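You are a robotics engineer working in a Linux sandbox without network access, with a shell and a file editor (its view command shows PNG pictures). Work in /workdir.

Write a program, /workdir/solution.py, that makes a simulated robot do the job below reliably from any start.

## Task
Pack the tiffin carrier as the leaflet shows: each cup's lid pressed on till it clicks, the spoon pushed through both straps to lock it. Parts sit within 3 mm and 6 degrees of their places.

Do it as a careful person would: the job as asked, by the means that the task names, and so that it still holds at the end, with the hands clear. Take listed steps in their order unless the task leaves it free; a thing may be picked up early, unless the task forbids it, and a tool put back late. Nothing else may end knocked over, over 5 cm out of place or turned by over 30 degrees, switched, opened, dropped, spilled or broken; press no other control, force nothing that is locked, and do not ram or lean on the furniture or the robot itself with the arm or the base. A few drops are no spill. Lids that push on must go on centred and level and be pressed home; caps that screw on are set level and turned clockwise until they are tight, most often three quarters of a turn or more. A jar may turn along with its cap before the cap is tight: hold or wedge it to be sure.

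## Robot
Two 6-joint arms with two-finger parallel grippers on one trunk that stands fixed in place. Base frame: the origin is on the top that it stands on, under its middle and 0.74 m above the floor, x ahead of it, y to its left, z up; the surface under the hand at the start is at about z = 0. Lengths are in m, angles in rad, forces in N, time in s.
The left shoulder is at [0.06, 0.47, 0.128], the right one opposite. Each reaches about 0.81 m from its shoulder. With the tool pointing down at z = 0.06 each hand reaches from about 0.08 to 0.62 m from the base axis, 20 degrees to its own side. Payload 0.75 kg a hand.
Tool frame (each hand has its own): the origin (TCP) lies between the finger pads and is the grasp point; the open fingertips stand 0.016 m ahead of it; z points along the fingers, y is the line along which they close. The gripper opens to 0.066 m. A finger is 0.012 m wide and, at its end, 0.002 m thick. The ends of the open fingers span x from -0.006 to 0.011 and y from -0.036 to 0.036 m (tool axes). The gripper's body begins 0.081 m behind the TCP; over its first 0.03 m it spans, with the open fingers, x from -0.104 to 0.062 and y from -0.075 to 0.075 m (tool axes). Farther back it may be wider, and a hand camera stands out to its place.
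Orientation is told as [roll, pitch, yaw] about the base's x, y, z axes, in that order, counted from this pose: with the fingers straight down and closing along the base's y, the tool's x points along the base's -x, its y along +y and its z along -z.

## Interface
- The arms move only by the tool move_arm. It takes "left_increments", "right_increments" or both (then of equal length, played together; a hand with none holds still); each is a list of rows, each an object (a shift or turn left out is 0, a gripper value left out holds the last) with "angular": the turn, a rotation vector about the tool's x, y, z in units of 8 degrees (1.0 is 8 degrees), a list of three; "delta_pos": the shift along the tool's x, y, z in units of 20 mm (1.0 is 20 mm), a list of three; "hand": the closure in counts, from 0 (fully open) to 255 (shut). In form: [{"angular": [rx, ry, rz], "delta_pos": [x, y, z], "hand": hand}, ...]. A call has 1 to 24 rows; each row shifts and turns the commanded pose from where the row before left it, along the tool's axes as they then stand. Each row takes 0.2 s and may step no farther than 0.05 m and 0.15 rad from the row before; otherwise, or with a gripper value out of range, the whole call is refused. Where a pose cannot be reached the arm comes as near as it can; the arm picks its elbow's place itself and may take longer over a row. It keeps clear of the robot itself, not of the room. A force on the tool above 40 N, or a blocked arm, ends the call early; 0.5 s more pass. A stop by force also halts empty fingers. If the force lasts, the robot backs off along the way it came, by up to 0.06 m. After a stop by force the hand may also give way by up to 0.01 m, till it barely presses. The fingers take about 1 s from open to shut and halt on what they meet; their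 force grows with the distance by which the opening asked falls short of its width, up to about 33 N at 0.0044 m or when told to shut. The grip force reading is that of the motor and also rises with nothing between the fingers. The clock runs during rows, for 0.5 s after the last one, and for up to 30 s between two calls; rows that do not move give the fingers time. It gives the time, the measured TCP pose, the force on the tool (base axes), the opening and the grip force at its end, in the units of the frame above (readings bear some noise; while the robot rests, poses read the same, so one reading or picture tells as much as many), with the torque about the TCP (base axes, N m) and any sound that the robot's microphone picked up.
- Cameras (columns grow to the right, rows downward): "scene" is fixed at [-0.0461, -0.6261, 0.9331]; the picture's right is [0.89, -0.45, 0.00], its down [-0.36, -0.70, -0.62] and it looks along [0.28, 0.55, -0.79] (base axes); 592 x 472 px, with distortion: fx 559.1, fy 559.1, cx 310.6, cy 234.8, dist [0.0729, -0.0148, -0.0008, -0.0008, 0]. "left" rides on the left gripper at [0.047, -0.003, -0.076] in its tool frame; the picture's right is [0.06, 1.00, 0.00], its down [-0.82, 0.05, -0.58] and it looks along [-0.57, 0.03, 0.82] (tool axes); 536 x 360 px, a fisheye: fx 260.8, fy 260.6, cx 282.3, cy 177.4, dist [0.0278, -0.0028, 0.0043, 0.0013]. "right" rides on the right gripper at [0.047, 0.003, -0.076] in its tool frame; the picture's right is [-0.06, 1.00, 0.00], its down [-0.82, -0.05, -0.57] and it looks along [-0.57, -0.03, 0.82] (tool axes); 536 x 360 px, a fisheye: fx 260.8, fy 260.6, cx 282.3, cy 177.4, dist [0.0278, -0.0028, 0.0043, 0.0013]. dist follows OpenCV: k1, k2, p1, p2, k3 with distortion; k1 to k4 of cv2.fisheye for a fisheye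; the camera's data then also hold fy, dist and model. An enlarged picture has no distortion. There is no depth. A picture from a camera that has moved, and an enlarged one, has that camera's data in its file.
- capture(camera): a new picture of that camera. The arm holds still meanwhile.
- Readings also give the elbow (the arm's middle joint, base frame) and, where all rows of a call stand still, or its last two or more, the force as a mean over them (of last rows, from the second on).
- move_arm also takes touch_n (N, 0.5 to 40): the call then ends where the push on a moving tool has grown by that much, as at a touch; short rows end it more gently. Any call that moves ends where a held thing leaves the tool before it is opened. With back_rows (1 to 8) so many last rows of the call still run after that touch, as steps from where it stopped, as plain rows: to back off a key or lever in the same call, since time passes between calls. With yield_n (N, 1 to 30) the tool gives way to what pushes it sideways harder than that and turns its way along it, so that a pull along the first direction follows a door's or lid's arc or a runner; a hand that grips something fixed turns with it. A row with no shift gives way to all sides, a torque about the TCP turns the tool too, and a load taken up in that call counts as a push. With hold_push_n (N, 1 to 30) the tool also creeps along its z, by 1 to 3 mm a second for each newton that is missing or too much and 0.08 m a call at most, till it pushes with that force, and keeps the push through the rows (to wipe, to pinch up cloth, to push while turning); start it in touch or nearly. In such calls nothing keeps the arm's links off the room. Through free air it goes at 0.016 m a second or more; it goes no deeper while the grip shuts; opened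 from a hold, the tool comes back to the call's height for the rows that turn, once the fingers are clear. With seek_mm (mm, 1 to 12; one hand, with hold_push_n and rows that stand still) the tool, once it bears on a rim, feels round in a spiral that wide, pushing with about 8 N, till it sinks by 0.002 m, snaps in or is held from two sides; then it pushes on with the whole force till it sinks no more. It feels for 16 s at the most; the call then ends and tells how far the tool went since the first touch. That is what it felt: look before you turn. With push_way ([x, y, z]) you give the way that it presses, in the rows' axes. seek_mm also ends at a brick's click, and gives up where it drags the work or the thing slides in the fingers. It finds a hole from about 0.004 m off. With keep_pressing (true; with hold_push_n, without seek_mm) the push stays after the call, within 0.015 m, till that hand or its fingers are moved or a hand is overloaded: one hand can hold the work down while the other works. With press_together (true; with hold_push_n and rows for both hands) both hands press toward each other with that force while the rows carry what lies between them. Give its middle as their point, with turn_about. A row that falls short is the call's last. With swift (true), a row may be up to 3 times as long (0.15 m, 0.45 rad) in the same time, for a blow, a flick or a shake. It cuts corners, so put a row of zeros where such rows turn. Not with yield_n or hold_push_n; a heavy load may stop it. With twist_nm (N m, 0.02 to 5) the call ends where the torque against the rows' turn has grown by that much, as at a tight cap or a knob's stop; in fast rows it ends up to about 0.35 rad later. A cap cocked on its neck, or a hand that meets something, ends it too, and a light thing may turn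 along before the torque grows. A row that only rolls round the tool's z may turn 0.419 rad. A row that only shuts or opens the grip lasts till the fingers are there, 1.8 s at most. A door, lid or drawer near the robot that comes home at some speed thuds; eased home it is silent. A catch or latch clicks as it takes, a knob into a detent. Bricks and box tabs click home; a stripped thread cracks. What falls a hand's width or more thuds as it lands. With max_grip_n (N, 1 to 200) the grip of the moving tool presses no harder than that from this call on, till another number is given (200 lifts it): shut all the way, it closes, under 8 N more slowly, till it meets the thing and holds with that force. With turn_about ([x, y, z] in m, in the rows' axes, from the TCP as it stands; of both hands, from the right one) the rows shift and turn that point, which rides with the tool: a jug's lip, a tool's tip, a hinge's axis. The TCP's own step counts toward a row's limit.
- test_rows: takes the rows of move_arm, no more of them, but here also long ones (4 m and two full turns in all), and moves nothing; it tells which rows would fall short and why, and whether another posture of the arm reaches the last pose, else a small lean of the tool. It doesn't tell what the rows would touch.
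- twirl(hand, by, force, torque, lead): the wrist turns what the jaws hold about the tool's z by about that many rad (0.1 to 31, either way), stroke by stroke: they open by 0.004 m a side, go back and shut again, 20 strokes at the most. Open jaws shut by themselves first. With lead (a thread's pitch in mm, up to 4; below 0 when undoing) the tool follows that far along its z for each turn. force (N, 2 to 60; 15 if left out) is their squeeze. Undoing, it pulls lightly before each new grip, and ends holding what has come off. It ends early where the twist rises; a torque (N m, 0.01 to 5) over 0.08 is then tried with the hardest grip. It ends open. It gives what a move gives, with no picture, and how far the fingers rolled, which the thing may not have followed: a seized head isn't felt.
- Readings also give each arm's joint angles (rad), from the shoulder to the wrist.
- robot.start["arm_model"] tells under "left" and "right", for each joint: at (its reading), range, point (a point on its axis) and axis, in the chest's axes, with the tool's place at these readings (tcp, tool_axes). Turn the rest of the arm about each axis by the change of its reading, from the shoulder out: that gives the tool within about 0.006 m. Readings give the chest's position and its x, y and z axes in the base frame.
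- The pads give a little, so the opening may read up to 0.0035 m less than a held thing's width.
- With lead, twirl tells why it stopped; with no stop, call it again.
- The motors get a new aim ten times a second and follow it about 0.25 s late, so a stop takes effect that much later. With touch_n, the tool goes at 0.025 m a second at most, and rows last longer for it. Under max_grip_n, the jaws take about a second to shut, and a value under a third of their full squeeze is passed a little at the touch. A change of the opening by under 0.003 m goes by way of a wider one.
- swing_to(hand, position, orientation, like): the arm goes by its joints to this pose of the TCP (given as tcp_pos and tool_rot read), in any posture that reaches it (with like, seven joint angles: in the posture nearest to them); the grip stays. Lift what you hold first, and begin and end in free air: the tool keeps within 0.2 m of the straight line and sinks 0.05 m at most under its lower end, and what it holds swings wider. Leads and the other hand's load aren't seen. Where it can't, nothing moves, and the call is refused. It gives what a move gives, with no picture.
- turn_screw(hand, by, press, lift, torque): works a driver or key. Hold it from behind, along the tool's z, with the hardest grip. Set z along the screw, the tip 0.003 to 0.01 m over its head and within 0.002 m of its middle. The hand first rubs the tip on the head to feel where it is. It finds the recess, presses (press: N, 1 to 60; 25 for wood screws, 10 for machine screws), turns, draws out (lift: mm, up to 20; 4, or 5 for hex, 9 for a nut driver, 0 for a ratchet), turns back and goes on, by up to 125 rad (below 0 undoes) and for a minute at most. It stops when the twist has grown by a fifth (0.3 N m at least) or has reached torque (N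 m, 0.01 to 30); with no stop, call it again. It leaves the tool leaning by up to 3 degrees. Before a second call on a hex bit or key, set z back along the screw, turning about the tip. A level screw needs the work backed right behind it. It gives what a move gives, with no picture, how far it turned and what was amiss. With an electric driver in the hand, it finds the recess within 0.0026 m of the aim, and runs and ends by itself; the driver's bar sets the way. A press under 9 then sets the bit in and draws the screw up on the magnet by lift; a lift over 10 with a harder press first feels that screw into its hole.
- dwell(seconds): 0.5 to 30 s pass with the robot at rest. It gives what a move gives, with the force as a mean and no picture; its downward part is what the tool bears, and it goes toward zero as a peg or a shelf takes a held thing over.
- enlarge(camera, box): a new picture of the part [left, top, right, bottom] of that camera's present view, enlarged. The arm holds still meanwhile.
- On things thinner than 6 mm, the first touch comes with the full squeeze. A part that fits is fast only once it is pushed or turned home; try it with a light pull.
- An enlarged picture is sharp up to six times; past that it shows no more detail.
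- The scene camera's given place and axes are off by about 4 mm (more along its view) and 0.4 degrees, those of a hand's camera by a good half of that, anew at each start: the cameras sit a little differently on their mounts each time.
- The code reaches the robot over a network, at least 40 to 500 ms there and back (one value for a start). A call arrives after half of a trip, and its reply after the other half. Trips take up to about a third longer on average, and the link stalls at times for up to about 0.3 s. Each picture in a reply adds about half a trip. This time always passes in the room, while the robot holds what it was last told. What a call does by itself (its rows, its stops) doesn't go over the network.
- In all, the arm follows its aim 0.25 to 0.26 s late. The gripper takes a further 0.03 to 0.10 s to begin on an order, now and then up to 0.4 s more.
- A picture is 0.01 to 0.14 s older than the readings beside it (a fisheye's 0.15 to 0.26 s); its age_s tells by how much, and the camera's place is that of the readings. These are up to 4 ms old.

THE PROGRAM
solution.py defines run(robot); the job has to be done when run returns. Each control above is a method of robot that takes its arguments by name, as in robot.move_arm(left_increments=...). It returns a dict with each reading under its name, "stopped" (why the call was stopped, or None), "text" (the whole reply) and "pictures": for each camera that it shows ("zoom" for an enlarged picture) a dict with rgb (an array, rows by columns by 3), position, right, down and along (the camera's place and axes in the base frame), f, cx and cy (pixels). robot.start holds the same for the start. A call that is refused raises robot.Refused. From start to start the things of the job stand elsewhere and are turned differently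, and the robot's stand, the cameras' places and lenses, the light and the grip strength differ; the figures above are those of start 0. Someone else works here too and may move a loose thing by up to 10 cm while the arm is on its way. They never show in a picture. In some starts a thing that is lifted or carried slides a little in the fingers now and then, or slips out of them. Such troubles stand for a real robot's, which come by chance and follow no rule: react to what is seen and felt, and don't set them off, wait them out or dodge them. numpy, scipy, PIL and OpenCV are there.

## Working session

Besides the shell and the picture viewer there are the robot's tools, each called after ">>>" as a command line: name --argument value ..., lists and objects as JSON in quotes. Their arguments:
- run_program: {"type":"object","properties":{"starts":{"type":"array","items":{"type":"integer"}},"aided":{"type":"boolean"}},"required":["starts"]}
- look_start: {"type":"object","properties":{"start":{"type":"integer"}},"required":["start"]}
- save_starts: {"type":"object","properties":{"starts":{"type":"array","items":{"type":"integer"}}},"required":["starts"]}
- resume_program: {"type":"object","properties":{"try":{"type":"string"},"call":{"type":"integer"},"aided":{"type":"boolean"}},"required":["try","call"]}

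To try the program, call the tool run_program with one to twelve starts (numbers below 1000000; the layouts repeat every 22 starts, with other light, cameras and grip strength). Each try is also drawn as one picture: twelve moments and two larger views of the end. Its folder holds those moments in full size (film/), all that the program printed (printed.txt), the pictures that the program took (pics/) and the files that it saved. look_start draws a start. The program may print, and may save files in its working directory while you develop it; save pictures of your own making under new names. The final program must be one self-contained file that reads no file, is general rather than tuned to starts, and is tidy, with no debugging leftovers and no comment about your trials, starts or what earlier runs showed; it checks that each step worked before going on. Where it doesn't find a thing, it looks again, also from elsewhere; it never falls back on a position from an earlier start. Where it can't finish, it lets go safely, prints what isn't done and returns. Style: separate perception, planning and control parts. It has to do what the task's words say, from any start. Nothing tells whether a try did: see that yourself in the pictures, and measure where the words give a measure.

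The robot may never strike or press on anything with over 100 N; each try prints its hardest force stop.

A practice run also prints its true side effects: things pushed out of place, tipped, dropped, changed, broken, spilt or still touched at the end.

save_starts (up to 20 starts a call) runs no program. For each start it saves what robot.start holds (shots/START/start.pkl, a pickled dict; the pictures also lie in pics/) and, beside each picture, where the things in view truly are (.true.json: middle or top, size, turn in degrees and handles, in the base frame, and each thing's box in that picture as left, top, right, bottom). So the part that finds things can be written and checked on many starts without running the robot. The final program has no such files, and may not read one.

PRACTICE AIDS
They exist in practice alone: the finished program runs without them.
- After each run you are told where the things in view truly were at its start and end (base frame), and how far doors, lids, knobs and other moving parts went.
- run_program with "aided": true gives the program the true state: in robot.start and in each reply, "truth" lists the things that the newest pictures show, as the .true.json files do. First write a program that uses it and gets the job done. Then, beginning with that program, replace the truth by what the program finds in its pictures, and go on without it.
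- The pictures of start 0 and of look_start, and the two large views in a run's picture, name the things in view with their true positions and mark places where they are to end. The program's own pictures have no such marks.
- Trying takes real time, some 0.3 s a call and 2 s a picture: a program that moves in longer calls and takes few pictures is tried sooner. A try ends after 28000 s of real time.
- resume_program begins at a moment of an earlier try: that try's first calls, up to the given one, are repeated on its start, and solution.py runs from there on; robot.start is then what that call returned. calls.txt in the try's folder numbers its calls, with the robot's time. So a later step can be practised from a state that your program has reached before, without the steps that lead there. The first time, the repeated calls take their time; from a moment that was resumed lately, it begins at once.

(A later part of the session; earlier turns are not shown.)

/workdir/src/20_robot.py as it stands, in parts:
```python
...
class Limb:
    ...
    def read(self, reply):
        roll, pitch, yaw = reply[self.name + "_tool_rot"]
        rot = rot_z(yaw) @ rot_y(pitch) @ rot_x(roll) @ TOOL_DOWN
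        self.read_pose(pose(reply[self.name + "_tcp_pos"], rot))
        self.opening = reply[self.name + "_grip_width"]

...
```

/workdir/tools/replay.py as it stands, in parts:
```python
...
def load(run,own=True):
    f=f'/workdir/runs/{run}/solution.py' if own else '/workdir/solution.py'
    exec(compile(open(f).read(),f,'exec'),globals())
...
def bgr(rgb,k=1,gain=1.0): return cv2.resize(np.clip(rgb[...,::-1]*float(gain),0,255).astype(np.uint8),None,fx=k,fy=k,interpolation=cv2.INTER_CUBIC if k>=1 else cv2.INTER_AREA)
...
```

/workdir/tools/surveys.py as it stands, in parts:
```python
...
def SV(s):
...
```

```bash
cd /workdir && cat tools/build.sh tools/dev.py tools/fake.py tools/replay.py tools/lib.py tools/mont.py tools/sub.py tools/surveys.py; cat exp/f6.py; ls runs runs/* | head -80
```

```text
#!/bin/bash
# build.sh final | build.sh [experiment.py]
cd /workdir
if [ "$1" = final ]; then cat src/*.py > solution.py; else cat src/*.py tools/dev.py ${1:-exp/full.py} > solution.py; fi
python3 -m py_compile solution.py && wc -l solution.py
# ---------------- development wrapper (never part of the final file) ----------------
import pickle, time, traceback
np.set_printoptions(precision=1, suppress=True, linewidth=200)
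KIND={'tiffin frame':'frame','tiffin cover':'cover','locking spoon':'spoon','cup lid':'lid'}
class DEV: log=[]; lines=[]; truth=[]; t=0; npic=0; hook=None
def say(*a):
    DEV.lines.append('%3d %5.0f '%(len(DEV.log),DEV.t)+' '.join(str(x) for x in a))
class Rec:
    def __init__(s,r):
        s.r=r; s.start=r.start; s.Refused=r.Refused; DEV.truth=r.start.get('truth',[])
    def __getattr__(s,name):
        def f(**kw):
            r=getattr(s.r,name)(**kw)
            d={k:v for k,v in r.items() if k!='pictures'}
            d['pictures']={c:{k:v for k,v in p.items() if k!='rgb'} for c,p in r.get('pictures',{}).items()}
            DEV.log.append((name,kw,d)); DEV.t=r.get('time',DEV.t); DEV.truth=r.get('truth') or DEV.truth
            extra=[l for l in r['text'].split('\n') if not l.startswith(('time','left_','right_','chest','left joints','right joints','taken'))]
            if (extra and name!='enlarge') or r['stopped']: say('  !!',name,r['stopped'],extra)
            return r
        return f
MID={'frame':101.7,'rice tier':31,'empty tier':31,'pickle cup':16,'chutney cup':16,'lid':10,'cover':25,'spoon':0}
def terr(thing):
    if thing.kind not in MID or not DEV.truth: return ''
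    T=thing.pose(); c=carry(T,UP*MID[thing.kind]*MM)
    ts=[t for t in DEV.truth if KIND.get(t['name'],t['name'])==thing.kind]
    if not ts: return ''
    t=min(ts,key=lambda t:norm(t['centre']-c))
    e=(c-t['centre'])*1e3
    if norm(e)>60: return 'err far'
    y='' if thing.kind in ROUND else ' yaw %.1f'%((yaw_of(T)/DEG-t['yaw']+90)%180-90)
    return 'err %s%s tilt %.1f/%s'%(e,y,tilt_of(T)/DEG,t['tilt'])
def wrap(cls,name,after=None,before=None):
    f=getattr(cls,name)
    def g(s,*a,**k):
        b=before(s,*a,**k) if before else None
        r=f(s,*a,**k)
        if after: after(s,r,b,*a,**k)
        return r
    setattr(cls,name,g)
def _match(s,r,b,picture,anchor,samples,*a):
    DEV.fit=r[0]; DEV.sur=s.world.surprise(*r[1])
    if not isinstance(anchor,Thing): say('   fit',picture.camera,'mount' if anchor else 'align','n',len(samples),'q %.2f'%r[0].quality,'sur %.0f'%DEV.sur,r[0].delta*1e3)
    if DEV.hook: DEV.hook(picture,anchor,r[0])
wrap(Eyes,'match',_match)
def _m0(s,picture,thing,*a,**k): DEV.fit=None
def _m1(s,r,b,picture,thing,*a,**k):
    f=DEV.fit
    if f is not None: say('   see',picture.camera,thing.kind,r,'n',len(f.samples),'q %.2f'%f.quality,'sur %.0f'%DEV.sur,f.delta[:3]*1e3,f.delta[3:]/DEG,terr(thing))
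wrap(Eyes,'measure',_m1,_m0)
wrap(Arm,'follow',lambda s,r,b,legs,*a,**k: say('  mv',s.limb.name[0],(s.limb.pose()[:3,3]*1e3).round().astype(int),'miss',difference(s.limb.pose(),s.limb.pose(legs[-1][-1]))[:3]*1e3,'dq',(s.limb.joints-legs[-1][-1])*1e3,'F',s.reply[s.limb.name+'_force']))
wrap(Arm,'press',lambda s,r,b,goal,push,*a,**k: say('  press',push,'off',difference(s.limb.pose(),goal)*1e3,'F',s.reply[s.limb.name+'_force']))
wrap(Arm,'grip',lambda s,r,b,o,*a,**k: say('  grip %.1f -> %.1f'%(o*1e3,s.limb.opening*1e3),s.reply[s.limb.name+'_grasp_force']))
def truth_things(P):
    w=P.world
    for t in DEV.truth:
        k=KIND.get(t['name'],t['name'])
        if k not in SHAPES: continue
        T=pose(t['centre'][:2]+[0.0134 if k=='spoon' else 0],rot_z(t['yaw']*DEG))
        w.things.append(w.enrol(Thing(k,T),spread(1,0.1,0.05,1)))
        if k=='spoon': w.things.append(w.enrol(Thing('spoon rest',levelled(T,0)),spread(1,0.1,0.05,1)))
def dev_run(robot,body):
    t0=time.process_time(); R=Rec(robot)
    try: body(R)
    except Exception: say(traceback.format_exc()); print(traceback.format_exc()[-200:])
    say('cpu %.0f'%(time.process_time()-t0))
    if type(robot).__name__ not in ('Fake','Replay'):
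        pickle.dump((robot.start,DEV.log),open('log.pkl','wb')); open('dev.txt','w').write('\n'.join(DEV.lines)+'\n')
# a kinematic stand-in for the robot: catches plain bugs before a real try
import sys,pickle,json,numpy as np
g={'__name__':'sol'}; exec(compile(open('/workdir/solution.py').read(),'solution.py','exec'),g); globals().update({k:v for k,v in g.items() if not k.startswith('__')})
from scipy.spatial.transform import Rotation as Rot
class Fake:
    class Refused(Exception): pass
    replay=True
    def __init__(s,n):
        s.start=pickle.load(open(f'/workdir/shots/{n}/start.pkl','rb'))
        s.start['truth']=json.load(open(f'/workdir/shots/{n}/pics/000_scene.true.json'))['things']
        s.T={h:Limb(h,s.start).pose() for h in HANDS}; s.w={h:0.066 for h in HANDS}; s.t=0
    def rep(s):
        r=dict(s.start,pictures={},stopped=None,text='time',time=s.t)
        for h in HANDS:
            r[h+'_tcp_pos']=s.T[h][:3,3].tolist(); r[h+'_tool_rot']=Rot.from_matrix(s.T[h][:3,:3]@TOOL_DOWN).as_euler('xyz').tolist(); r[h+'_grip_width']=s.w[h]
        return r
    def swing_to(s,**k): return s.rep()
    def move_arm(s,**k):
        json.dumps(k)
        for h in HANDS:
            rows=k.get(h+'_increments',[]); assert len(rows)<=24
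            for r in rows:
                d=np.array(r.get('delta_pos',[0,0,0]))*.02; a=np.array(r.get('angular',[0,0,0]))*8*DEG; assert norm(d)<=.05 and norm(a)<=.15
                s.T[h]=s.T[h]@pose(d,rot_of(a)); s.t+=.2
                if 'hand' in r: s.w[h]=.066*(1-r['hand']/255)
        return s.rep()
    def capture(s,camera): return dict(text='taken',stopped=None,pictures={camera:s.start['pictures'][camera]})
    def enlarge(s,camera,box): return dict(text='taken',stopped=None,pictures={'zoom':s.start['pictures'][camera]})
Arm.command=lambda s,j,w,push=None: j
Eyes.hand_picture=Eyes.scene_picture=Eyes.check_mount=Eyes.align=lambda *a,**k: None
Eyes.measure=lambda *a,**k: True
run(Fake(int(sys.argv[1]))); print('\n'.join(l for l in DEV.lines if '  mv' not in l))
# replays a try's replies through its own program (or the present one); use: exec(open(..).read()) then play(run, ...)
import sys,pickle,json,glob,numpy as np,cv2
sys.path.insert(0,'/workdir/tools')
from mont import mont
class Halt(BaseException): pass
def load(run,own=True):
    f=f'/workdir/runs/{run}/solution.py' if own else '/workdir/solution.py'
    exec(compile(open(f).read(),f,'exec'),globals())
def loadlog(run):
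    start,log=pickle.load(open(f'/workdir/runs/{run}/log.pkl','rb'))
    files=sorted((f for f in glob.glob(f'/workdir/runs/{run}/pics/*.png') if '/000_' not in f),key=lambda f:int(f.split('/')[-1].split('_')[0])); k=0
    for name,kw,d in log:
        for c,p in d['pictures'].items(): p['file']=files[k] if k<len(files) else None; k+=1
    return start,log
def withrgb(p):
    im=cv2.imdecode(p['png'],1) if 'png' in p else cv2.imread(p['file'])
    return dict(p,rgb=im[...,::-1].copy())
class Replay:
    class Refused(Exception): pass
    def __init__(s,run,stop=None):
        s.start,s.log=loadlog(run); s.i=0; s.stop=stop or len(s.log)
    def __getattr__(s,name):
        def f(**kw):
            if s.i>=s.stop: raise Halt()
            n,k,d=s.log[s.i]
            if n!=name: print('DIVERGED at',s.i,n,name); raise Halt()
            s.i+=1
            return dict(d,pictures={c:withrgb(p) for c,p in d['pictures'].items()})
        return f
def dots(im,uv,col=(0,255,255),k=1,r=12):
    for u in uv:
        if abs(u).max()<5000: cv2.circle(im,(int((u[0]+.5)*k*16-8),int((u[1]+.5)*k*16-8)),r,col,-1,cv2.LINE_AA,4)
def bgr(rgb,k=1,gain=1.0): return cv2.resize(np.clip(rgb[...,::-1]*float(gain),0,255).astype(np.uint8),None,fx=k,fy=k,interpolation=cv2.INTER_CUBIC if k>=1 else cv2.INTER_AREA)
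def play(name,stop=None,show=(),k=1.4,cols=2):
    ims={}; keep={}
    def hook(picture,anchor,fit):
        n=len(DEV.log); keep['picture']=picture
        if n in show:
            if n not in ims: ims[n]=bgr(picture.rgb,k,min(2.5,200/np.percentile(picture.rgb,97)))
            px=fit.projection(fit.delta)[0]
            dots(ims[n],px[fit.hits>0],(0,255,255),k); dots(ims[n],px[fit.hits==0],(255,0,255),k)
    DEV.hook=hook; DEV.log=[]; DEV.lines=[]
    init=Packer.__init__
    def g(s,*a): init(s,*a); keep['P']=s
    Packer.__init__=g
    try: run(Replay(name,stop or (max(show) if show else None)))
    except Halt: pass
    Packer.__init__=init
    if ims: cv2.imwrite('/workdir/v/a.png',mont(list(ims.values()),min(cols,len(ims)),1,[str(n) for n in ims]))
    return keep
def crops(name,wanted,size=420,cols=4,stop=None):
    """wanted: {call: kind}; draws each fit enlarged"""
    ims=[];labels=[]
    def hook(picture,anchor,fit):
        n=len(DEV.log)
        if getattr(anchor,'kind','-')==wanted.get(n):
            px=fit.projection(fit.delta)[0]; c=(px.min(0)+px.max(0))/2; h=np.ptp(px,axis=0).max()*.58; k=size/2/h
            im=cv2.warpAffine(picture.rgb,np.c_[np.eye(2)*k,size/2-c*k],(size,size),flags=cv2.INTER_CUBIC); im=bgr(im,1,min(3,220/np.percentile(im,99)))
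            q=(px-c)*k+size/2; dots(im,q[fit.hits>0],(0,255,255),1,16); dots(im,q[fit.hits==0],(255,0,255),1,16); ims.append(im); labels.append('%d q%.2f'%(n,fit.quality))
    DEV.hook=hook; DEV.log=[]; DEV.lines=[]
    try: run(Replay(name,max(wanted)))
    except Halt: pass
    cv2.imwrite('/workdir/v/a.png',mont(ims,min(cols,len(ims)),1,labels))
import glob,sys,pickle,json,time,os
sys.path.insert(0,'/workdir/tools')
from mont import mont
for _f in sorted(glob.glob('/workdir/src/[0-8]*.py')): exec(compile(open(_f).read(),_f,'exec'))
np.set_printoptions(precision=2,suppress=True,linewidth=200)
def loadpic(f):
    d=json.load(open(f[:-4]+'.json')); d['rgb']=cv2.imread(f)[...,::-1].copy(); return d
KIND={'tiffin frame':'frame','tiffin cover':'cover','locking spoon':'spoon','cup lid':'lid'}
def truth_pose(t):
    k=KIND.get(t['name'],t['name'])
    return k,pose(t['centre'][:2]+[0.0134 if k=='spoon' else t['foot_top_z'][0]],rot_z(t['yaw']*DEG))
def shot(s):
    return pickle.load(open(f'/workdir/shots/{s}/start.pkl','rb')),json.load(open(f'/workdir/shots/{s}/pics/000_scene.true.json'))['things']
def dots(im,uv,col=(0,255,255),k=1):
    for u in uv:
        if abs(u).max()<5000: cv2.circle(im,(int((u[0]+.5)*k*16-8),int((u[1]+.5)*k*16-8)),12,col,-1,cv2.LINE_AA,4)
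def bgr(rgb,k=1,gain=1.0): return cv2.resize(np.clip(rgb[...,::-1]*float(gain),0,255).astype(np.uint8),None,fx=k,fy=k,interpolation=cv2.INTER_CUBIC if k>=1 else cv2.INTER_AREA)
import sys,cv2,numpy as np
def mont(ims,cols,scale=1.0,labels=None):
    ims=[cv2.resize(i,None,fx=scale,fy=scale,interpolation=cv2.INTER_AREA if scale<1 else cv2.INTER_CUBIC) for i in ims]
    h=max(i.shape[0] for i in ims); w=max(i.shape[1] for i in ims)
    rows=(len(ims)+cols-1)//cols
    out=np.zeros((rows*h,cols*w,3),np.uint8)
    for k,i in enumerate(ims):
        if i.ndim==2: i=cv2.cvtColor(i,cv2.COLOR_GRAY2BGR)
        i=i.copy()
        if labels: cv2.putText(i,labels[k],(3,14),0,0.45,(0,255,255),1)
        out[(k//cols)*h:(k//cols)*h+i.shape[0],(k%cols)*w:(k%cols)*w+i.shape[1]]=i
    return out
if __name__=='__main__':
    out,cols,scale=sys.argv[1],int(sys.argv[2]),float(sys.argv[3])
    fs=sys.argv[4:]
    cv2.imwrite(out,mont([cv2.imread(f) for f in fs],cols,scale,['/'.join(f.split('/')[-3::2])[-24:-4] for f in fs]))
def sub(f,a,b):
    import glob; f=glob.glob('/workdir/src/%s*'%f)[0] if len(f)==2 else f
    s=open(f).read(); assert s.count(a)==1,(f,s.count(a),a); open(f,'w').write(s.replace(a,b))
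# cache of the survey pictures: SV(s) -> dict(start, truth, mosaic, rest(reply), views=[(reply, name, picture)])
exec(open('/workdir/tools/lib.py').read())
exec(open('/workdir/tools/replay.py').read())
LAY=[0,1,2,3,26]+list(range(5,22))
def SV(s):
    f=f'/tmp/sv{s}.pkl'
    if os.path.exists(f): return pickle.load(open(f,'rb'))
    run=glob.glob(f'/workdir/runs/01[12]_start{s}')[0].split('/')[-1]
    start,log=loadlog(run); out=dict(start=start,views=[]); tiles=[]; last=start; truth=[]
    for name,kw,d in log:
        if 'left_tcp_pos' in d: last={k:v for k,v in d.items() if k!='pictures'}
        if name=='enlarge': tiles.append(withrgb(d['pictures']['zoom'])); out['rest']=last
        if name=='capture' and kw['camera']!='scene': out['views'].append((last,kw['camera'],withrgb(d['pictures'][kw['camera']])))
        for t in d.get('truth') or []:
            if not any(t['name']==u['name'] and norm(np.subtract(t['centre'],u['centre']))<0.01 for u in truth): truth.append(t)
    out['mosaic']=mosaic(tiles); out['truth']=truth
    pickle.dump(out,open(f,'wb')); return out
exec(open('/workdir/exp/f1.py').read().split("def one")[0])
def report(d,w,things):
    out=[]
    for t in things:
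        dist,yaw=label(d,t.kind,t.pose())
        if t.kind=='leaflet': continue
        if dist>25: out.append(f'{t.kind}?{(t.pose()[:2,3]*1e3).round()}')
        elif t.kind not in ROUND and abs(yaw)>5: out.append(f'{t.kind} yaw {yaw:.0f}')
    return out
def calibrate(w,e,pic):
    e.check_mount(pic); e.align(pic)
    return [e.measure(pic,t) for t in sorted(w.known(),key=lambda t:norm(t.pose()[:3,3]-w.limbs[pic.camera].pose()[:3,3]))]
def one(s):
    d=SV(s); w,e=setup(d); pic=Picture(d['mosaic'],'scene'); t0=time.time(); Search(e,pic).run()
    rods=[(p[:2,3]*1e3).round().astype(int).tolist() for p in Search(e,pic).rods()]; r=report(d,w,w.things); nl=sum(x.startswith('lid?') for x in r)
    msg=f'{s}: {time.time()-t0:.0f}s lids+{nl} {[x for x in r if not x.startswith("lid?")]} miss {[t.kind for t in w.missing]}'
    for k in (0,2,3,4,5):
        rep,name,data=d['views'][k]
        for l in w.limbs.values(): l.read(rep); w.unsettle(l,np.full(6,.002))
        pic=Picture(data,name); res=calibrate(w,e,pic); msg+=f' {res.count(True)}/{res.count(False)}'
        if k==4: rods=sorted(rods,key=lambda p:-p[1]),sorted([(p[:2,3]*1e3).round().astype(int).tolist() for p in Search(e,pic).rods()],key=lambda p:-p[1])
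        if w.missing:
            before=list(w.missing); Search(e,pic).run(); new=[t for t in before if t not in w.missing]
            if new: msg+=f' v{k}:{[t.kind for t in new]}{report(d,w,new)}'
    errs=[label(d,t.kind,t.pose())[0] for t in w.things]; errs=[x for x in errs if x<25]
    print(s,str(rods).replace(' ',''),'| left',[t.kind for t in w.missing],'err %.1f/%.1f'%(np.mean(errs),max(errs)),'spoon z %.1f'%(w.loose('spoon')[0].pose()[2,3]*1e3),flush=True)
if __name__=='__main__': Pool(2).map(one,[int(a) for a in sys.argv[1:]] or LAY,1)
runs:
003_start0
004_start0
005_start0
005_start11
005_start15
005_start3
006_start16
006_start17
006_start33
007_start17
008_start0
008_start10
009_start10
009_start5
010_start10
010_start13
010_start5
010_start7
011_start0
011_start1
011_start10
011_start11
011_start2
011_start26
011_start3
011_start5
011_start6
011_start7
011_start8
011_start9
012_start12
012_start13
012_start14
012_start15
012_start16
012_start17
012_start18
012_start19
012_start20
012_start21

runs/003_start0:
calls.txt
film
film.png
pics
printed.txt
solution.py

runs/004_start0:
calls.txt
film
film.png
log.pkl
pics
printed.txt
solution.py

runs/005_start0:
calls.txt
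film
film.png
log.pkl
pics
printed.txt
solution.py

runs/005_start11:
calls.txt
film
film.png
log.pkl
pics
printed.txt
solution.py

runs/005_start15:
calls.txt
film
```

View /workdir/start0/pics/000_scene.png

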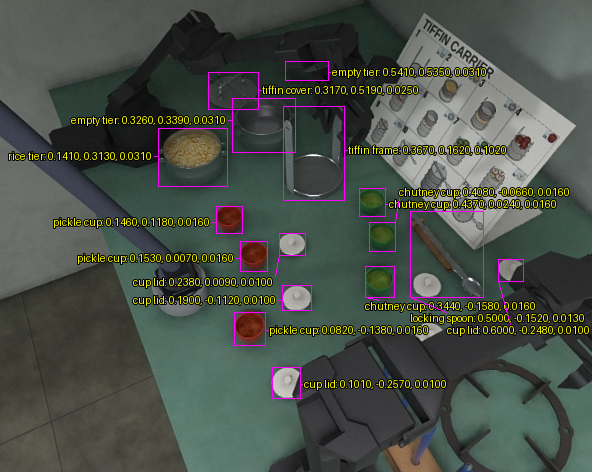

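```bash
cd /workdir && cat runs/010_start10/dev.txt | cut -c1-190 | sed -n 1,75p; ls v
```

```text
  2     6   mv l [302 469 309] miss [ 1.6 -1.4 -0.7] dq [-3.3  6.4 -2.9 -3.1 -0.5 -6.1] F [11.3, -0.5, 10.0]
  5    14   mv r [  60 -880  309] miss [ 0.5 -0.1 -1.5] dq [ 0.2 -3.7 10.7  2.1 -9.   3.2] F [0.6, 4.2, -4.9]
 16    14    fit left mount n 198 q 0.71 sur 3 [ 2.6 -1.2 -2.9 -4.5 -1.2  2.7]
 16    14    fit left align n 1062 q 0.52 sur 10 [ -1.8 -26.5  10.  -87.2  29.3  33.9]
 16    14    see left cover True n 190 q 0.81 sur 1 [-1.3 -1.2 -1. ] [-0.2 -0.1 -0.8] err [-0.2 -0.2 -0. ] yaw -0.8 tilt 0.0/0
 16    14    see left rice tier True n 55 q 0.78 sur 3 [-0.4 -0.6  0.6] [-0.   0.2 -0.1] err [-0.2 -0.2  0. ] yaw -0.1 tilt 0.0/0
 16    14    see left empty tier True n 73 q 0.57 sur 8 [-0.6  3.8 -1.3] [-0.   0.2  0.1] err [-0.5  1.5 -0. ] yaw -0.2 tilt 0.0/0
 16    14    see left empty tier True n 155 q 0.59 sur 5 [-1.8 -0.4 -0.9] [-0.2 -0.1  0.2] err [-0.9 -0.3 -0. ] yaw 0.1 tilt 0.0/0
 16    14    see left frame True n 288 q 0.66 sur 4 [-0.8  0.4  0.8] [-0.2 -0.1 -1. ] err [-0.3  0.2 -0.3] yaw -0.9 tilt 0.0/0
 16    14    see left leaflet False n 140 q 0.35 sur 10 [-0.  -0.3  1. ] [ 0.3 -0.2  0. ] 
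 16    14 == take rice tier left cost 0.4/0.0
 17    19   grip 66.0 -> 66.0 0.0
 18    24   mv l [147 325 135] miss [ 1.5  0.1 -0.3] dq [ 7.4  5.7 -2.3  0.6  0.1  5.1] F [5.4, -7.7, 4.2]
 19    24    fit left mount n 198 q 0.67 sur 0 [-0.1 -0.1 -0.1 -0.   1.2  1.2]
 19    24    fit left align n 442 q 0.72 sur 3 [ 0.7  6.6 -2.  -6.8 11.9 -4.1]
 19    24    see left rice tier True n 139 q 0.86 sur 3 [1.1 0.4 1.1] [-0.   0.1  0.2] err [ 0.3 -0.8  0. ] yaw 0.2 tilt 0.0/0
 19    24    see left pickle cup True n 71 q 0.60 sur 6 [-0.3  0.8 -0.9] [ 0.2 -0.2 -0.1] err [-0.2  0.3 -0. ] tilt 0.0/0
 19    24    see left pickle cup True n 47 q 0.91 sur 9 [-0.3 -0.5  0. ] [ 0.  -0.  -0.1] err [-0.1 -0.3 -0. ] tilt 0.0/0
 20    27   grip 18.0 -> 18.0 0.1
 21    29   mv l [146 325  91] miss [ 0.5 -0.1 -0.5] dq [ 0.5 -0.5  2.1  1.4 -4.8  0.7] F [-1.1, 0.9, -1.3]
 22    29    see left rice tier True n 243 q 0.85 sur 4 [ 0.7 -0.3  0.8] [ 0.2  0.2 -0. ] err [ 0.3 -0.8  0. ] yaw 0.2 tilt 0.0/0
 23    31   mv l [145 325  68] miss [-0.3  0.1 -0. ] dq [-1.1 -4.   2.6  0.2 -2.3 -0.7] F [1.5, 1.8, -1.2]
 24    33   mv l [146 325  65] miss [0.4 0.1 0.3] dq [ 2.3  2.5 -2.8  0.1  3.8  7.5] F [1.3, -5.7, 0.9]
 25    34   grip 0.0 -> 3.4 32.5
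 26    37   mv l [145 326 104] miss [-0.5  1.2 -1.6] dq [1.5 4.  3.3 0.1 0.9 0.2] F [3.0, -0.5, -6.3]
 27    37    see left rice tier True n 206 q 0.79 sur 1 [-0.6 -0.4 -1.1] [-0.7  1.5  0.4] err [-0.2 -1.2  0.1] yaw 1.6 tilt 1.6/1
 27    37 inhand [-1.7  1.6 -1.3 23.1 17.5 -2.1]
 29    43   mv l [312 128 294] miss [-1.9  0.8  2.9] dq [ -0.8 -10.3   5.   -3.3  -2.2   4.2] F [-11.6, 14.8, -17.9]
 30    43    see left rice tier True n 220 q 0.74 sur 26 [ 1.9  0.7 -1.7] [ 0.4  0.8 -3.1] err [ 0.3 -0.8 -1.8] yaw -1.2 tilt 0.6/1
 30    43    see left frame True n 107 q 0.64 sur 3 [ 0.2 -0.2  2.1] [-0.3 -0.2 -0.8] err [-0.2  0.2 -0.3] yaw -0.8 tilt 0.0/0
 31    43    see scene frame True n 806 q 0.78 sur 2 [-4.5 -7.5 -6.9] [-0.5  0.3  0.2] err [-0.1  0.2 -0.3] yaw -0.7 tilt 0.0/0
 31    43    see scene rice tier True n 338 q 0.81 sur 13 [-0.3 -0.2  4.1] [ 0.9 -1.4  1.8] err [ 0.2 -0.   0.1] yaw 0.4 tilt 0.6/1
 32    46   mv l [313 123 273] miss [ 0.2 -2.1 -5.1] dq [-1.6  8.9  4.5 -2.5 -5.3  0.4] F [12.2, -14.9, 5.7]
 33    48   mv l [313 126 279] miss [-0.1  0.3  0.5] dq [ 0.1 -1.8  1.2  0.2 -0.6  0.3] F [7.0, -6.8, 2.1]
 34    48    see left rice tier True n 229 q 0.76 sur 8 [ 0.6  0.3 -0.1] [-0.4  0.7 -1.7] err [ 0.6 -0.  -0. ] yaw -0.1 tilt 0.2/0
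 34    48    see left frame True n 112 q 0.66 sur 3 [ 0.4 -1.2  0.2] [-0.  -0.   0.6] err [-0.1  0.  -0.3] yaw -0.8 tilt 0.0/0
 35    48    see scene frame True n 805 q 0.82 sur 1 [-0.3 -0.2 -0.1] [-0.1  0.1 -0.1] err [-0.1  0.  -0.3] yaw -0.8 tilt 0.0/0
 35    48    see scene rice tier True n 332 q 0.85 sur 7 [-0.4 -0.1  0.6] [ 0.2 -1.   0. ] err [0.5 0.1 0. ] yaw -0.0 tilt 0.1/0
 35    48 inhand [ -1.3   1.3  -3.6  26.3   0.4 -32.4]
 36    50   mv l [313 125 276] miss [-0.8  0.   0.4] dq [-1.4  0.4 -2.1  0.   4.   1.7] F [-4.4, 4.9, -10.4]
 37    51   mv l [313 125 274] miss [-0.  -0.3 -0.8] dq [-1.1  0.1  2.8  1.4 -2.6 -2.3] F [-3.1, 5.4, -12.6]
 38    52   mv l [313 125 275] miss [-0.8 -0.4 -0.2] dq [-1.4 -1.6  3.  -1.5 -2.  -3.3] F [-5.5, 7.0, -14.5]
 39    54   mv l [314 125 276] miss [0.4 0.1 0.4] dq [ 0.9 -0.  -1.1  0.4 -0.1  1.3] F [4.8, -3.5, -1.5]
 40    56   mv l [313 125 265] miss [ 0.  -0.  -0.9] dq [-0.5 -1.9  6.   1.1 -5.7 -1.6] F [3.8, -5.0, -3.5]
 41    58   mv l [313 125 237] miss [-0.2  0.2  0.7] dq [-0.4 -1.3 -0.6  0.7  1.1  3.3] F [1.6, -2.0, -4.6]
 42    61   mv l [313 126 206] miss [-0.6  0.9 -0.5] dq [ 0.4 -4.2  7.6 -0.7 -4.  -0.6] F [3.2, -3.8, -2.6]
 43    64   mv l [314 124 177] miss [ 0.4 -0.9  0.9] dq [-0.8  1.9 -5.9  0.6  2.1  0.2] F [2.7, -2.3, -4.0]
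 44    66   mv l [314 125 147] miss [ 0.2 -0.2  0.4] dq [-0.1  0.9 -2.8  0.7  2.4 -0.1] F [6.5, -6.7, -1.1]
 45    69   mv l [313 125 117] miss [-0.   0.2  0.9] dq [-0.  -1.7 -0.7  0.6  2.   3.8] F [5.3, -4.5, -2.6]
 46    72   mv l [313 125  87] miss [ 0.  -0.5  0.2] dq [-1.4  3.5 -6.2  1.6  6.6 -0.9] F [5.0, -4.4, -4.2]
 47    74   mv l [313 124  81] miss [-0.  -1.  -0.7] dq [-1.1  3.3 -2.6 -0.9 -0.4 -0.2] F [2.4, -2.5, -4.2]
 48    75   mv l [313 125  77] miss [-0.3 -0.   0.1] dq [-0.3 -2.   3.  -0.5 -3.4 -0.3] F [-0.8, 1.7, -7.2]
 49    77   mv l [313 126  72] miss [-0.4  0.3  0.4] dq [-0.7 -4.1  4.9  0.9 -4.2  1. ] F [-7.5, 9.1, -8.6]
 50    78   press [-0. -0. -3.] off [-0.4  0.2  0.1 -0.2 -2.3 -2. ] F [-2.7, 4.8, 9.7]
 50    78 err [ 0.6 -0.9  0.2] yaw 0.1 tilt 0.1/0
 53    81   grip 10.0 -> 10.2 0.1
 54    83   mv l [314 125 125] miss [ 0.  -0.5  2.3] dq [-1.1 -4.9 -0.8  1.  -1.   0.4] F [-0.5, 0.7, -2.0]
 55    83    see left rice tier True n 134 q 0.95 sur 2 [0.1 1.1 2.3] [-1.4  0.7 -1. ] err [ 0.1 -0.7  2.6] yaw -0.2 tilt 1.4/0
 55    83    see left frame True n 321 q 0.82 sur 7 [0.7 0.7 0.1] [-0.1 -0.1 -1.5] err [ 1.  -0.  -0.3] yaw 0.1 tilt 0.0/0
 56    83    see scene frame True n 615 q 0.70 sur 22 [-1.8 -1.5 -0.4] [ 0.1 -0.  -0.4] err [-0.7 -1.8 -0.3] yaw -0.4 tilt 0.0/0
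 56    83    see scene rice tier True n 277 q 0.76 sur 6 [ 0.6 -0.  -2.2] [ 1.2 -0.1  0.7] err [-1.8 -2.1  1.7] yaw -0.0 tilt 0.6/0
 56    83 seat [-0.7 -1.2  1.7 -8.2 -7.1  5.9] [([0.375, 0.136, 0.102], [0.0, 0.203], -84.0, 0), ([0.375, 0.137, 0.036], [0.005, 0.067], -84.0, 0)]
 56    83 == take empty tier left cost 0.5/0.0
 57    86   grip 66.0 -> 65.7 0.1
 59    97   mv l [491 321 133] miss [ 1.2 -0.1  3.1] dq [ 0.6 -2.7 -6.4 -0.   2.4  3.9] F [11.2, -3.5, 4.9]
 60    97    fit left mount n 198 q 0.79 sur 0 [-0.1  0.1 -0.1 -2.5 -0.5  0.2]
 60    97    fit left align n 441 q 0.57 sur 1 [ 0.4 -0.6 -1.5  2.5  4.6 -2.3]
 60    97    see left empty tier True n 160 q 0.85 sur 3 [ 0.4 -0.4 -0.7] [ 0.1 -0.3 -0.3] err [-0.1  1.4 -0. ] yaw -0.5 tilt 0.0/0
 60    97    see left empty tier True n 165 q 0.76 sur 8 [0.3 1.4 1.8] [ 0.4 -0.1  0.9] err [-1.   0.3  0. ] yaw 1.0 tilt 0.0/0
 61    99   grip 18.0 -> 18.3 0.0
 62   101   mv l [490 320  85] miss [-0.1 -0.3 -0.5] dq [ 0.   3.  -3.1 -1.7  3.9  5.1] F [-10.7, 3.5, -5.4]
 63   101    see left empty tier True n 250 q 0.79 sur 4 [ 0.2 -1.   0.3] [-0.   0.1 -0.3] err [-0.1  0.8 -0. ] yaw -0.5 tilt 0.0/0
 64   103   mv l [491 319  62] miss [ 0.3 -0.7 -0.7] dq [-1.2  3.7 -3.6 -0.4  1.9  0.8] F [2.1, -2.0, -1.4]
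 65   105   mv l [490 320  59] miss [-0.5 -0.1 -1.1] dq [-1.2 -0.2  4.2  1.5 -4.2  1. ] F [-8.1, 2.9, -4.3]
 66   106   mv l [491 320  60] miss [ 0.7 -0.3  0.3] dq [ 0.7 -0.4 -0.4 -2.1 -3.1  5.1] F [2.3, -0.8, -0.2]
a.png
b.png
```

```bash
cd /workdir && export OMP_NUM_THREADS=1 OPENBLAS_NUM_THREADS=1 && cat > /tmp/a.py <<'E'
exec(open('/workdir/tools/surveys.py').read())
d=SV(0); im=bgr(d['mosaic']['rgb'],1,1.3); print(im.shape)
cv2.imwrite('/workdir/v/a.png',cv2.resize(im[20:700,950:1600],None,fx=1.5,fy=1.5,interpolation=cv2.INTER_CUBIC))
E
python3 /tmp/a.py; cat exp/f1.py | head -20; grep -n "take lid" -A45 runs/010_start10/dev.txt | cut -c1-190
```

```text
(1268, 1573, 3)
exec(open('/workdir/tools/surveys.py').read())
from multiprocessing import Pool
cv2.setNumThreads(1)
class R0: pass
def setup(d):
    r=R0(); r.start=d['start']; w=World(r.start); e=Eyes(r,w)
    for l in w.limbs.values(): l.read(d['rest'])
    return w,e
def label(d,kind,place):
    best=(999,0)
    for t in d['truth']:
        k,T=truth_pose(t)
        if k==kind:
            per=360 if k=='spoon' else 180
            best=min(best,(norm(T[:2,3]-place[:2,3])*1e3,((yaw_of(place)-yaw_of(T))/DEG+per/2)%per-per/2))
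    return best
def one(s):
    d=SV(s); w,e=setup(d); pic=Picture(d['mosaic'],'scene'); S=Search(e,pic); out=[]; tt=[0,0,0]
    for kind in KIT:
        t0=time.time(); c=S.candidates(kind,0); tt[0]+=time.time()-t0
227:189   292 == take lid left cost 5.5/1.9
228-190   296   grip 66.0 -> 66.0 0.1
229-192   304   mv l [  56 -164   96] miss [-1.8 -1.9 -0.5] dq [ -3.5   8.8 -14.3   2.3   4.1  -1.3] F [-1.9, 16.2, -4.8]
230-193   304    fit left mount n 198 q 0.71 sur 0 [-0.  -0.   0.   1.8 -0.6  0.7]
231-193   304    fit left align n 90 q 0.84 sur 2 [ 0.3 -0.8  0.9  1.  -1.   0.1]
232-193   304    see left lid True n 90 q 0.83 sur 3 [ 0.1 -0.6  0.5] [-0.1 -0.   0. ] err [-0.2 -0.3  0. ] tilt 0.0/0
233-194   306   grip 30.0 -> 29.8 0.1
234-195   309   mv l [  57 -162   52] miss [-0.4  0.3 -0.4] dq [-0.3 -0.8  3.  -1.9 -2.1  6.1] F [0.0, 2.7, -2.6]
235-196   309    see left lid True n 157 q 0.88 sur 4 [-0.5 -0.9  0. ] [ 0.1 -0.  -0. ] err [-0.3 -0.7  0. ] tilt 0.0/0
236-197   310   mv l [  58 -164   53] miss [ 0.3 -1.2  3.4] dq [-0.3 -6.   2.4  1.  -7.5 -0.7] F [0.9, 2.6, -1.0]
237-198   312   mv l [  57 -163   51] miss [-0.4 -0.3  1.7] dq [-0.5  1.7 -9.6  1.7 10.5 -3.8] F [-0.4, 7.5, -1.2]
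238-199   314   mv l [  58 -162   28] miss [-0.2  0.5 -1.1] dq [ 0.3  0.6  2.4 -2.5 -0.5  1.7] F [0.6, -4.6, -0.6]
239-200   315   mv l [  58 -162   28] miss [0.3 0.5 1.8] dq [-0.2 -3.  -1.7  5.   6.2 -3.1] F [-2.1, 10.0, -1.8]
240-201   317   mv l [  58 -163   28] miss [ 0.7 -0.7  1.6] dq [ 0.3 -2.6  0.7  1.9 -3.7  1.8] F [1.2, -5.3, 0.6]
241-202   318   mv l [  59 -163   28] miss [ 1.1 -0.4  1.6] dq [ 0.2 -2.1 -1.7  6.5  0.3 -3.8] F [-0.2, 8.5, -0.7]
242-203   319   mv l [  58 -163   28] miss [ 0.1 -0.8  1.2] dq [-0.6  0.5 -5.2  3.7  2.3 -8.3] F [-0.1, 3.9, -0.8]
243-204   321   mv l [  57 -164   28] miss [-0.3 -1.   1.3] dq [ 0.  -1.7  1.  -4.3 -5.8  1. ] F [-2.0, 13.6, -1.3]
244-205   322   mv l [  57 -162   28] miss [-0.5  0.   1.3] dq [-0.6 -2.8  1.3 -0.6  0.1  3.3] F [-2.4, 11.0, -2.1]
245-206   323   grip 0.0 -> 12.4 33.6
246-207   326   mv l [  59 -163   68] miss [ 0.5 -1.1 -0.7] dq [-0.6  4.4 -6.2  4.8  0.   0.4] F [2.7, -18.1, 2.7]
247-208   326    see left lid True n 113 q 0.73 sur 0 [-0.1 -1.   0.7] [ 0.2 -0.2 -0. ] err [-1.7 -1.8 -0.3] tilt 0.6/1
248-208   326 inhand [ 0.2 -1.2 -1.2  3.2  1.6  4. ]
249-211   337   mv l [350 160 173] miss [-2.2  0.9 -2.9] dq [-2.9 -0.4 10.4 -0.9 -1.2 -0.9] F [-5.0, 7.4, -6.6]
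250-212   337    see left lid True n 113 q 0.69 sur 64 [-1.4 -1.3  0.4] [ 3.6 -4.9 -0.1] err [-0.3  0.3  0.2] tilt 5.9/6
251-212   337    see left frame True n 471 q 0.80 sur 2 [ 0.1  0.4 -0.5] [0.1 0.1 0.5] err [-1.   0.1 -0.3] yaw -0.1 tilt 0.0/0
252-213   337    see scene frame True n 1188 q 0.76 sur 1 [ 0.2  0.1 -0.1] [-0.  0.  0.] err [-1.   0.1 -0.3] yaw -0.1 tilt 0.0/0
253-213   337    see scene lid True n 57 q 0.68 sur 7 [ 0.2 -0.  -0.9] [ 3.5 -2.   0.1] err [-0.3  0.8  0.3] tilt 6.5/6
254-214   340   mv l [354 161 161] miss [-1.5  0.   0.7] dq [-1.4 -3.7  2.  -3.6  1.7  0.2] F [-1.4, 1.9, -0.8]
255-215   342   mv l [355 161 160] miss [-0.5  0.3 -0.3] dq [-1.2 -0.3  1.8  1.3  0.9 -0.5] F [-3.6, 6.6, -5.2]
256-216   343   mv l [355 161 160] miss [-0.5 -0.2  0. ] dq [ 0.2 -0.9  0.4 -3.5 -0.2  2.3] F [-3.1, 6.1, -4.5]
257-217   345   mv l [355 161 160] miss [-0.6 -0.2  0.2] dq [ 0.1 -1.3  0.2 -3.5  0.4  2.3] F [-1.9, 2.5, -2.6]
258-218   346   mv l [356 161 160] miss [ 0.3 -0.  -0.3] dq [-0.1  2.1 -1.6  1.3  1.6  0.8] F [3.4, -3.9, 0.8]
259-219   346    see left lid True n 110 q 0.70 sur 1 [-0.2 -0.1  0.5] [-0.5  0.1  0. ] err [-0.7 -0.1  0. ] tilt 0.2/1
260-219   346    see left frame True n 482 q 0.79 sur 1 [-0.4 -0.  -0.2] [0.  0.  0.1] err [-1.1  0.1 -0.3] yaw -0.1 tilt 0.0/0
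261-220   346    see scene frame True n 1157 q 0.79 sur 0 [ 0.1  0.1 -0. ] [ 0. -0.  0.] err [-1.1  0.1 -0.3] yaw -0.1 tilt 0.0/0
262-220   346    see scene lid True n 73 q 0.67 sur 9 [ 0.2 -0.3 -0.6] [ 2.8 -1.  -0. ] err [-0.4 -0.2 -0.1] tilt 0.3/1
263-220   346 inhand [  -0.1   -0.3    0.4 -114.1   -3.5  -13.5]
264-221   348   mv l [355 161 156] miss [-0.8 -0.5 -1.3] dq [-1.6  1.4  2.2 -1.3 -1.8  0.1] F [-1.5, 1.8, -3.1]
265-222   350   mv l [356 161 156] miss [ 0.4 -0.6 -0.4] dq [-1.3  2.4 -1.6  2.8 -0.7  0.4] F [0.1, 1.8, -3.2]
266-223   351   mv l [355 160 156] miss [-0.8 -1.  -0.4] dq [-2.4  0.2  0.8 -1.1 -2.  -3.8] F [1.3, -0.4, -1.3]
267-224   352   mv l [355 160 156] miss [-0.6 -0.8 -0.4] dq [-1.8 -0.3  1.5 -1.  -2.9 -1.3] F [2.1, -3.3, 1.5]
268-225   354   mv l [356 161 157] miss [-0.1  0.  -0.2] dq [-0.4  1.2 -0.9  0.5  1.8 -0. ] F [0.5, 0.4, -2.3]
269-226   356   mv l [356 161 146] miss [-0.1 -0.2 -2.1] dq [-0.3  5.1 -0.4 -0.6  0.3 -0.6] F [-2.9, 3.3, -4.9]
270-227   358   mv l [356 161 131] miss [ 0.3 -0.3  0.7] dq [-0.2  0.2 -2.6  1.   1.6 -3.1] F [5.5, -6.7, 2.9]
271-228   359   mv l [355 161 125] miss [-0.3  0.1 -0. ] dq [-0.4  0.5 -0.6 -0.8  2.2  3.6] F [2.2, -3.0, 0.4]
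272-229   361   !! move_arm None ['heard: snap']
```

View /workdir/v/a.png

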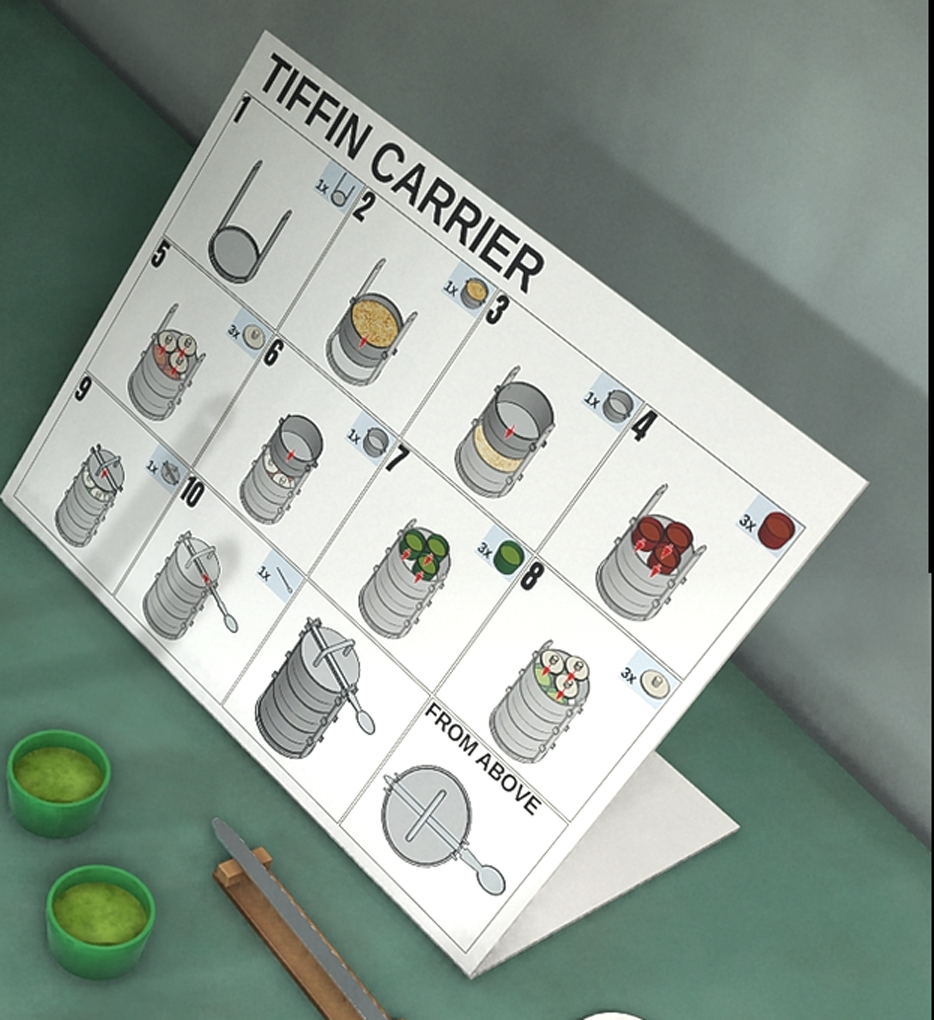

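```bash
cd /workdir && export OMP_NUM_THREADS=1 OPENBLAS_NUM_THREADS=1 && cat > /tmp/a.py <<'E'
import pickle,glob
for f in glob.glob('/workdir/runs/0*/log.pkl'):
    s,log=pickle.load(open(f,'rb'))[:2]
    for e in log:
        try: n,k,d=e
        except Exception: break
        if isinstance(d,dict) and ('heard' in d.get('text','') or d.get('stopped')): print(f[14:26],n,[x for x in d if not x.startswith(('left','right','chest'))],d.get('heard'),repr(d.get('stopped')))
E
python3 /tmp/a.py 2>&1 | tail -12 | cut -c1-330; grep -n "heard" -A32 runs/010_start10/dev.txt | cut -c1-200 | head -40; cat exp/f7.py
```

```text
010_start5/l move_arm ['stopped', 'text', 'time', 'heard', 'truth', 'pictures'] snap None
010_start10/ move_arm ['stopped', 'text', 'time', 'heard', 'truth', 'pictures'] snap None
272:229   361   !! move_arm None ['heard: snap']
273-229   361   mv l [355 161 121] miss [-0.2  0.2  1.5] dq [-0.3 -4.8  2.1  0.6 -1.4  1.4] F [-0.6, 1.5, -1.8]
274-230   362   press [-0. -0. -2.] off [-0.2  0.   1.4 -1.  -4.7 -1.3] F [-2.6, 3.2, 11.5]
275-230   362 err [-0.6  0.   0.9] tilt 0.3/1
276-231   364   press [-0. -0. -4.] off [-0.2 -0.2  1.1 -0.4 -5.4 -2.4] F [-5.0, 7.7, 12.2]
277-231   364 err [-0.6  0.8  0.6] tilt 0.3/1
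278-232   365   press [-0. -0. -6.] off [-0.1 -0.2  0.7 -0.4 -5.4 -2.5] F [-0.3, -2.3, 20.3]
279-232   365 err [-0.5  0.8  0.2] tilt 0.3/0
280-233   366   press [-0. -0. -8.] off [-0.  -0.2  0.7 -0.4 -5.4 -2.5] F [-1.1, -1.1, 22.3]
281-233   366 err [-0.4  0.8  0.2] tilt 0.3/0
282-234   368   press [ -0.  -0. -11.] off [ 0.1 -0.2  0.6 -1.8 -6.5 -3.3] F [2.9, -7.5, 31.1]
283-234   368 err [-0.3  0.8  0.1] tilt 0.4/0
284-235   369   press [ -0.  -0. -14.] off [ 0.2 -0.3  0.6  0.3 -7.4 -4.9] F [2.1, -5.2, 35.0]
285-235   369 err [-0.2  0.8  0. ] tilt 0.4/0
286-238   371   grip 20.0 -> 20.1 0.0
287-239   374   mv l [356 162 170] miss [-0.8  1.  -0.8] dq [ 1.3 -3.6  7.1 -3.1 -3.3 -2.2] F [-4.4, 5.3, -6.0]
288-240   374    see left lid True n 144 q 0.92 sur 4 [-0.9  3.6 -0.6] [ 0.7  0.3 -0. ] err [ 0.2  0.8 -0.2] tilt 0.4/0
289-240   374    see left frame True n 629 q 0.77 sur 3 [-0.   0.4 -0.5] [ 0.1  0.1 -0.4] err [-1.   0.1 -0.3] yaw -0.1 tilt 0.0/0
290-241   374    see scene frame True n 1291 q 0.76 sur 5 [ 0.4  0.8 -0. ] [ 0.  -0.   0.3] err [-1.   0.1 -0.3] yaw -0.1 tilt 0.0/0
291-241   374    see scene lid True n 140 q 0.82 sur 2 [ 0.   0.7 -0. ] [ 0.1  0.1 -0. ] err [-0.   0.6  0.5] tilt 0.3/0
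292-241   374 seat [-2.7 -0.3  1.   0.9  6.2 -4.5] [([0.376, 0.136, 0.102], [0.0, 0.203], -84.0, 0), ([0.375, 0.137, 0.036], [0.005, 0.067], -84.0, 0), ([0.375, 0.137, 0.092], [0.061, 0.123], 96.0, 0)
293-241   374 == take empty tier left cost 0.3/0.0
294-242   376   grip 66.0 -> 66.0 0.1
295-244   386   mv l [450 526 129] miss [-0.8 -0.6 -1. ] dq [-2.2  0.5  2.7  2.2  0.4  2.4] F [4.8, 0.9, 0.6]
296-245   386    fit left mount n 198 q 0.68 sur 0 [ 0.1  0.   0.   1.8 -0.2  0.8]
297-245   386    fit left align n 711 q 0.69 sur 1 [-0.6 -0.8  1.3 -2.2 -1.5 -6.5]
298-245   386    see left empty tier True n 159 q 0.89 sur 2 [ 0.9 -1.   0.9] [-0.  -0.2 -0.1] err [-0.8  0.2  0. ] yaw 1.0 tilt 0.0/0
299-245   386    see left cover True n 134 q 0.77 sur 3 [-0.4  1.2  0.1] [ 0.1 -0.  -0.3] err [ 0.4 -0.6  0. ] yaw -1.0 tilt 0.0/0
300-245   386    see left rice tier True n 81 q 0.63 sur 3 [ 0.9 -0.3  1. ] [ 0.  -0.  -0.1] err [-1.1 -0.5  0.9] yaw -0.0 tilt 0.2/0
301-245   386    see left frame True n 138 q 0.55 sur 2 [-0.6  0.   0.2] [-0.  0. -0.] err [-1.   0.2 -0.3] yaw -0.0 tilt 0.0/0
302-246   389   grip 18.0 -> 18.3 0.1
303-247   391   mv l [452 527  86] miss [ 0.5  0.5 -0.3] dq [ 0.3  2.6 -2.5  1.5  0.4  5. ] F [1.9, -0.5, -0.3]
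304-248   391    see left empty tier True n 256 q 0.72 sur 5 [-0.5 -0.4 -0.8] [-0.1  0.1  1.2] err [-0.6  0.   0. ] yaw 1.2 tilt 0.0/0
exec(open('/workdir/exp/f6.py').read().split("\ndef one")[0])
def rigid(d,w):
    A=[];B=[];N=[]
    for t in w.known():
        for u in d['truth']:
            k,T=truth_pose(u)
            if k==t.kind and norm(T[:2,3]-t.pose()[:2,3])<.035: A.append(complex(*t.pose()[:2,3])); B.append(complex(*T[:2,3])); N.append(k)
    A=np.array(A)*1e3;B=np.array(B)*1e3; a=A-A.mean(); b=B-B.mean(); g=(a*b.conj()).sum()/(b*b.conj()).sum(); r=abs(a-b*g)
    return 'shift %.1f rot %.2f scale %.4f res %.1f/%.1f %s spoonz %.1f'%(abs(A.mean()-B.mean()),np.angle(g)/DEG,abs(g),r.mean(),r.max(),N[r.argmax()],w.loose('spoon')[0].pose()[2,3]*1e3)
if __name__=='__main__':
  for s in map(int,sys.argv[1:]):
    d=SV(s); w,e=setup(d); pic=Picture(d['mosaic'],'scene'); Search(e,pic).run(); print(s,rigid(d,w))
    for k in (0,2,3,4,5):
        rep,name,data=d['views'][k]
        for l in w.limbs.values(): l.read(rep); w.unsettle(l,np.full(6,.002))
        pic=Picture(data,name); res=calibrate(w,e,pic); print('  ',k,f'{res.count(True)}/{res.count(False)}',rigid(d,w))
```

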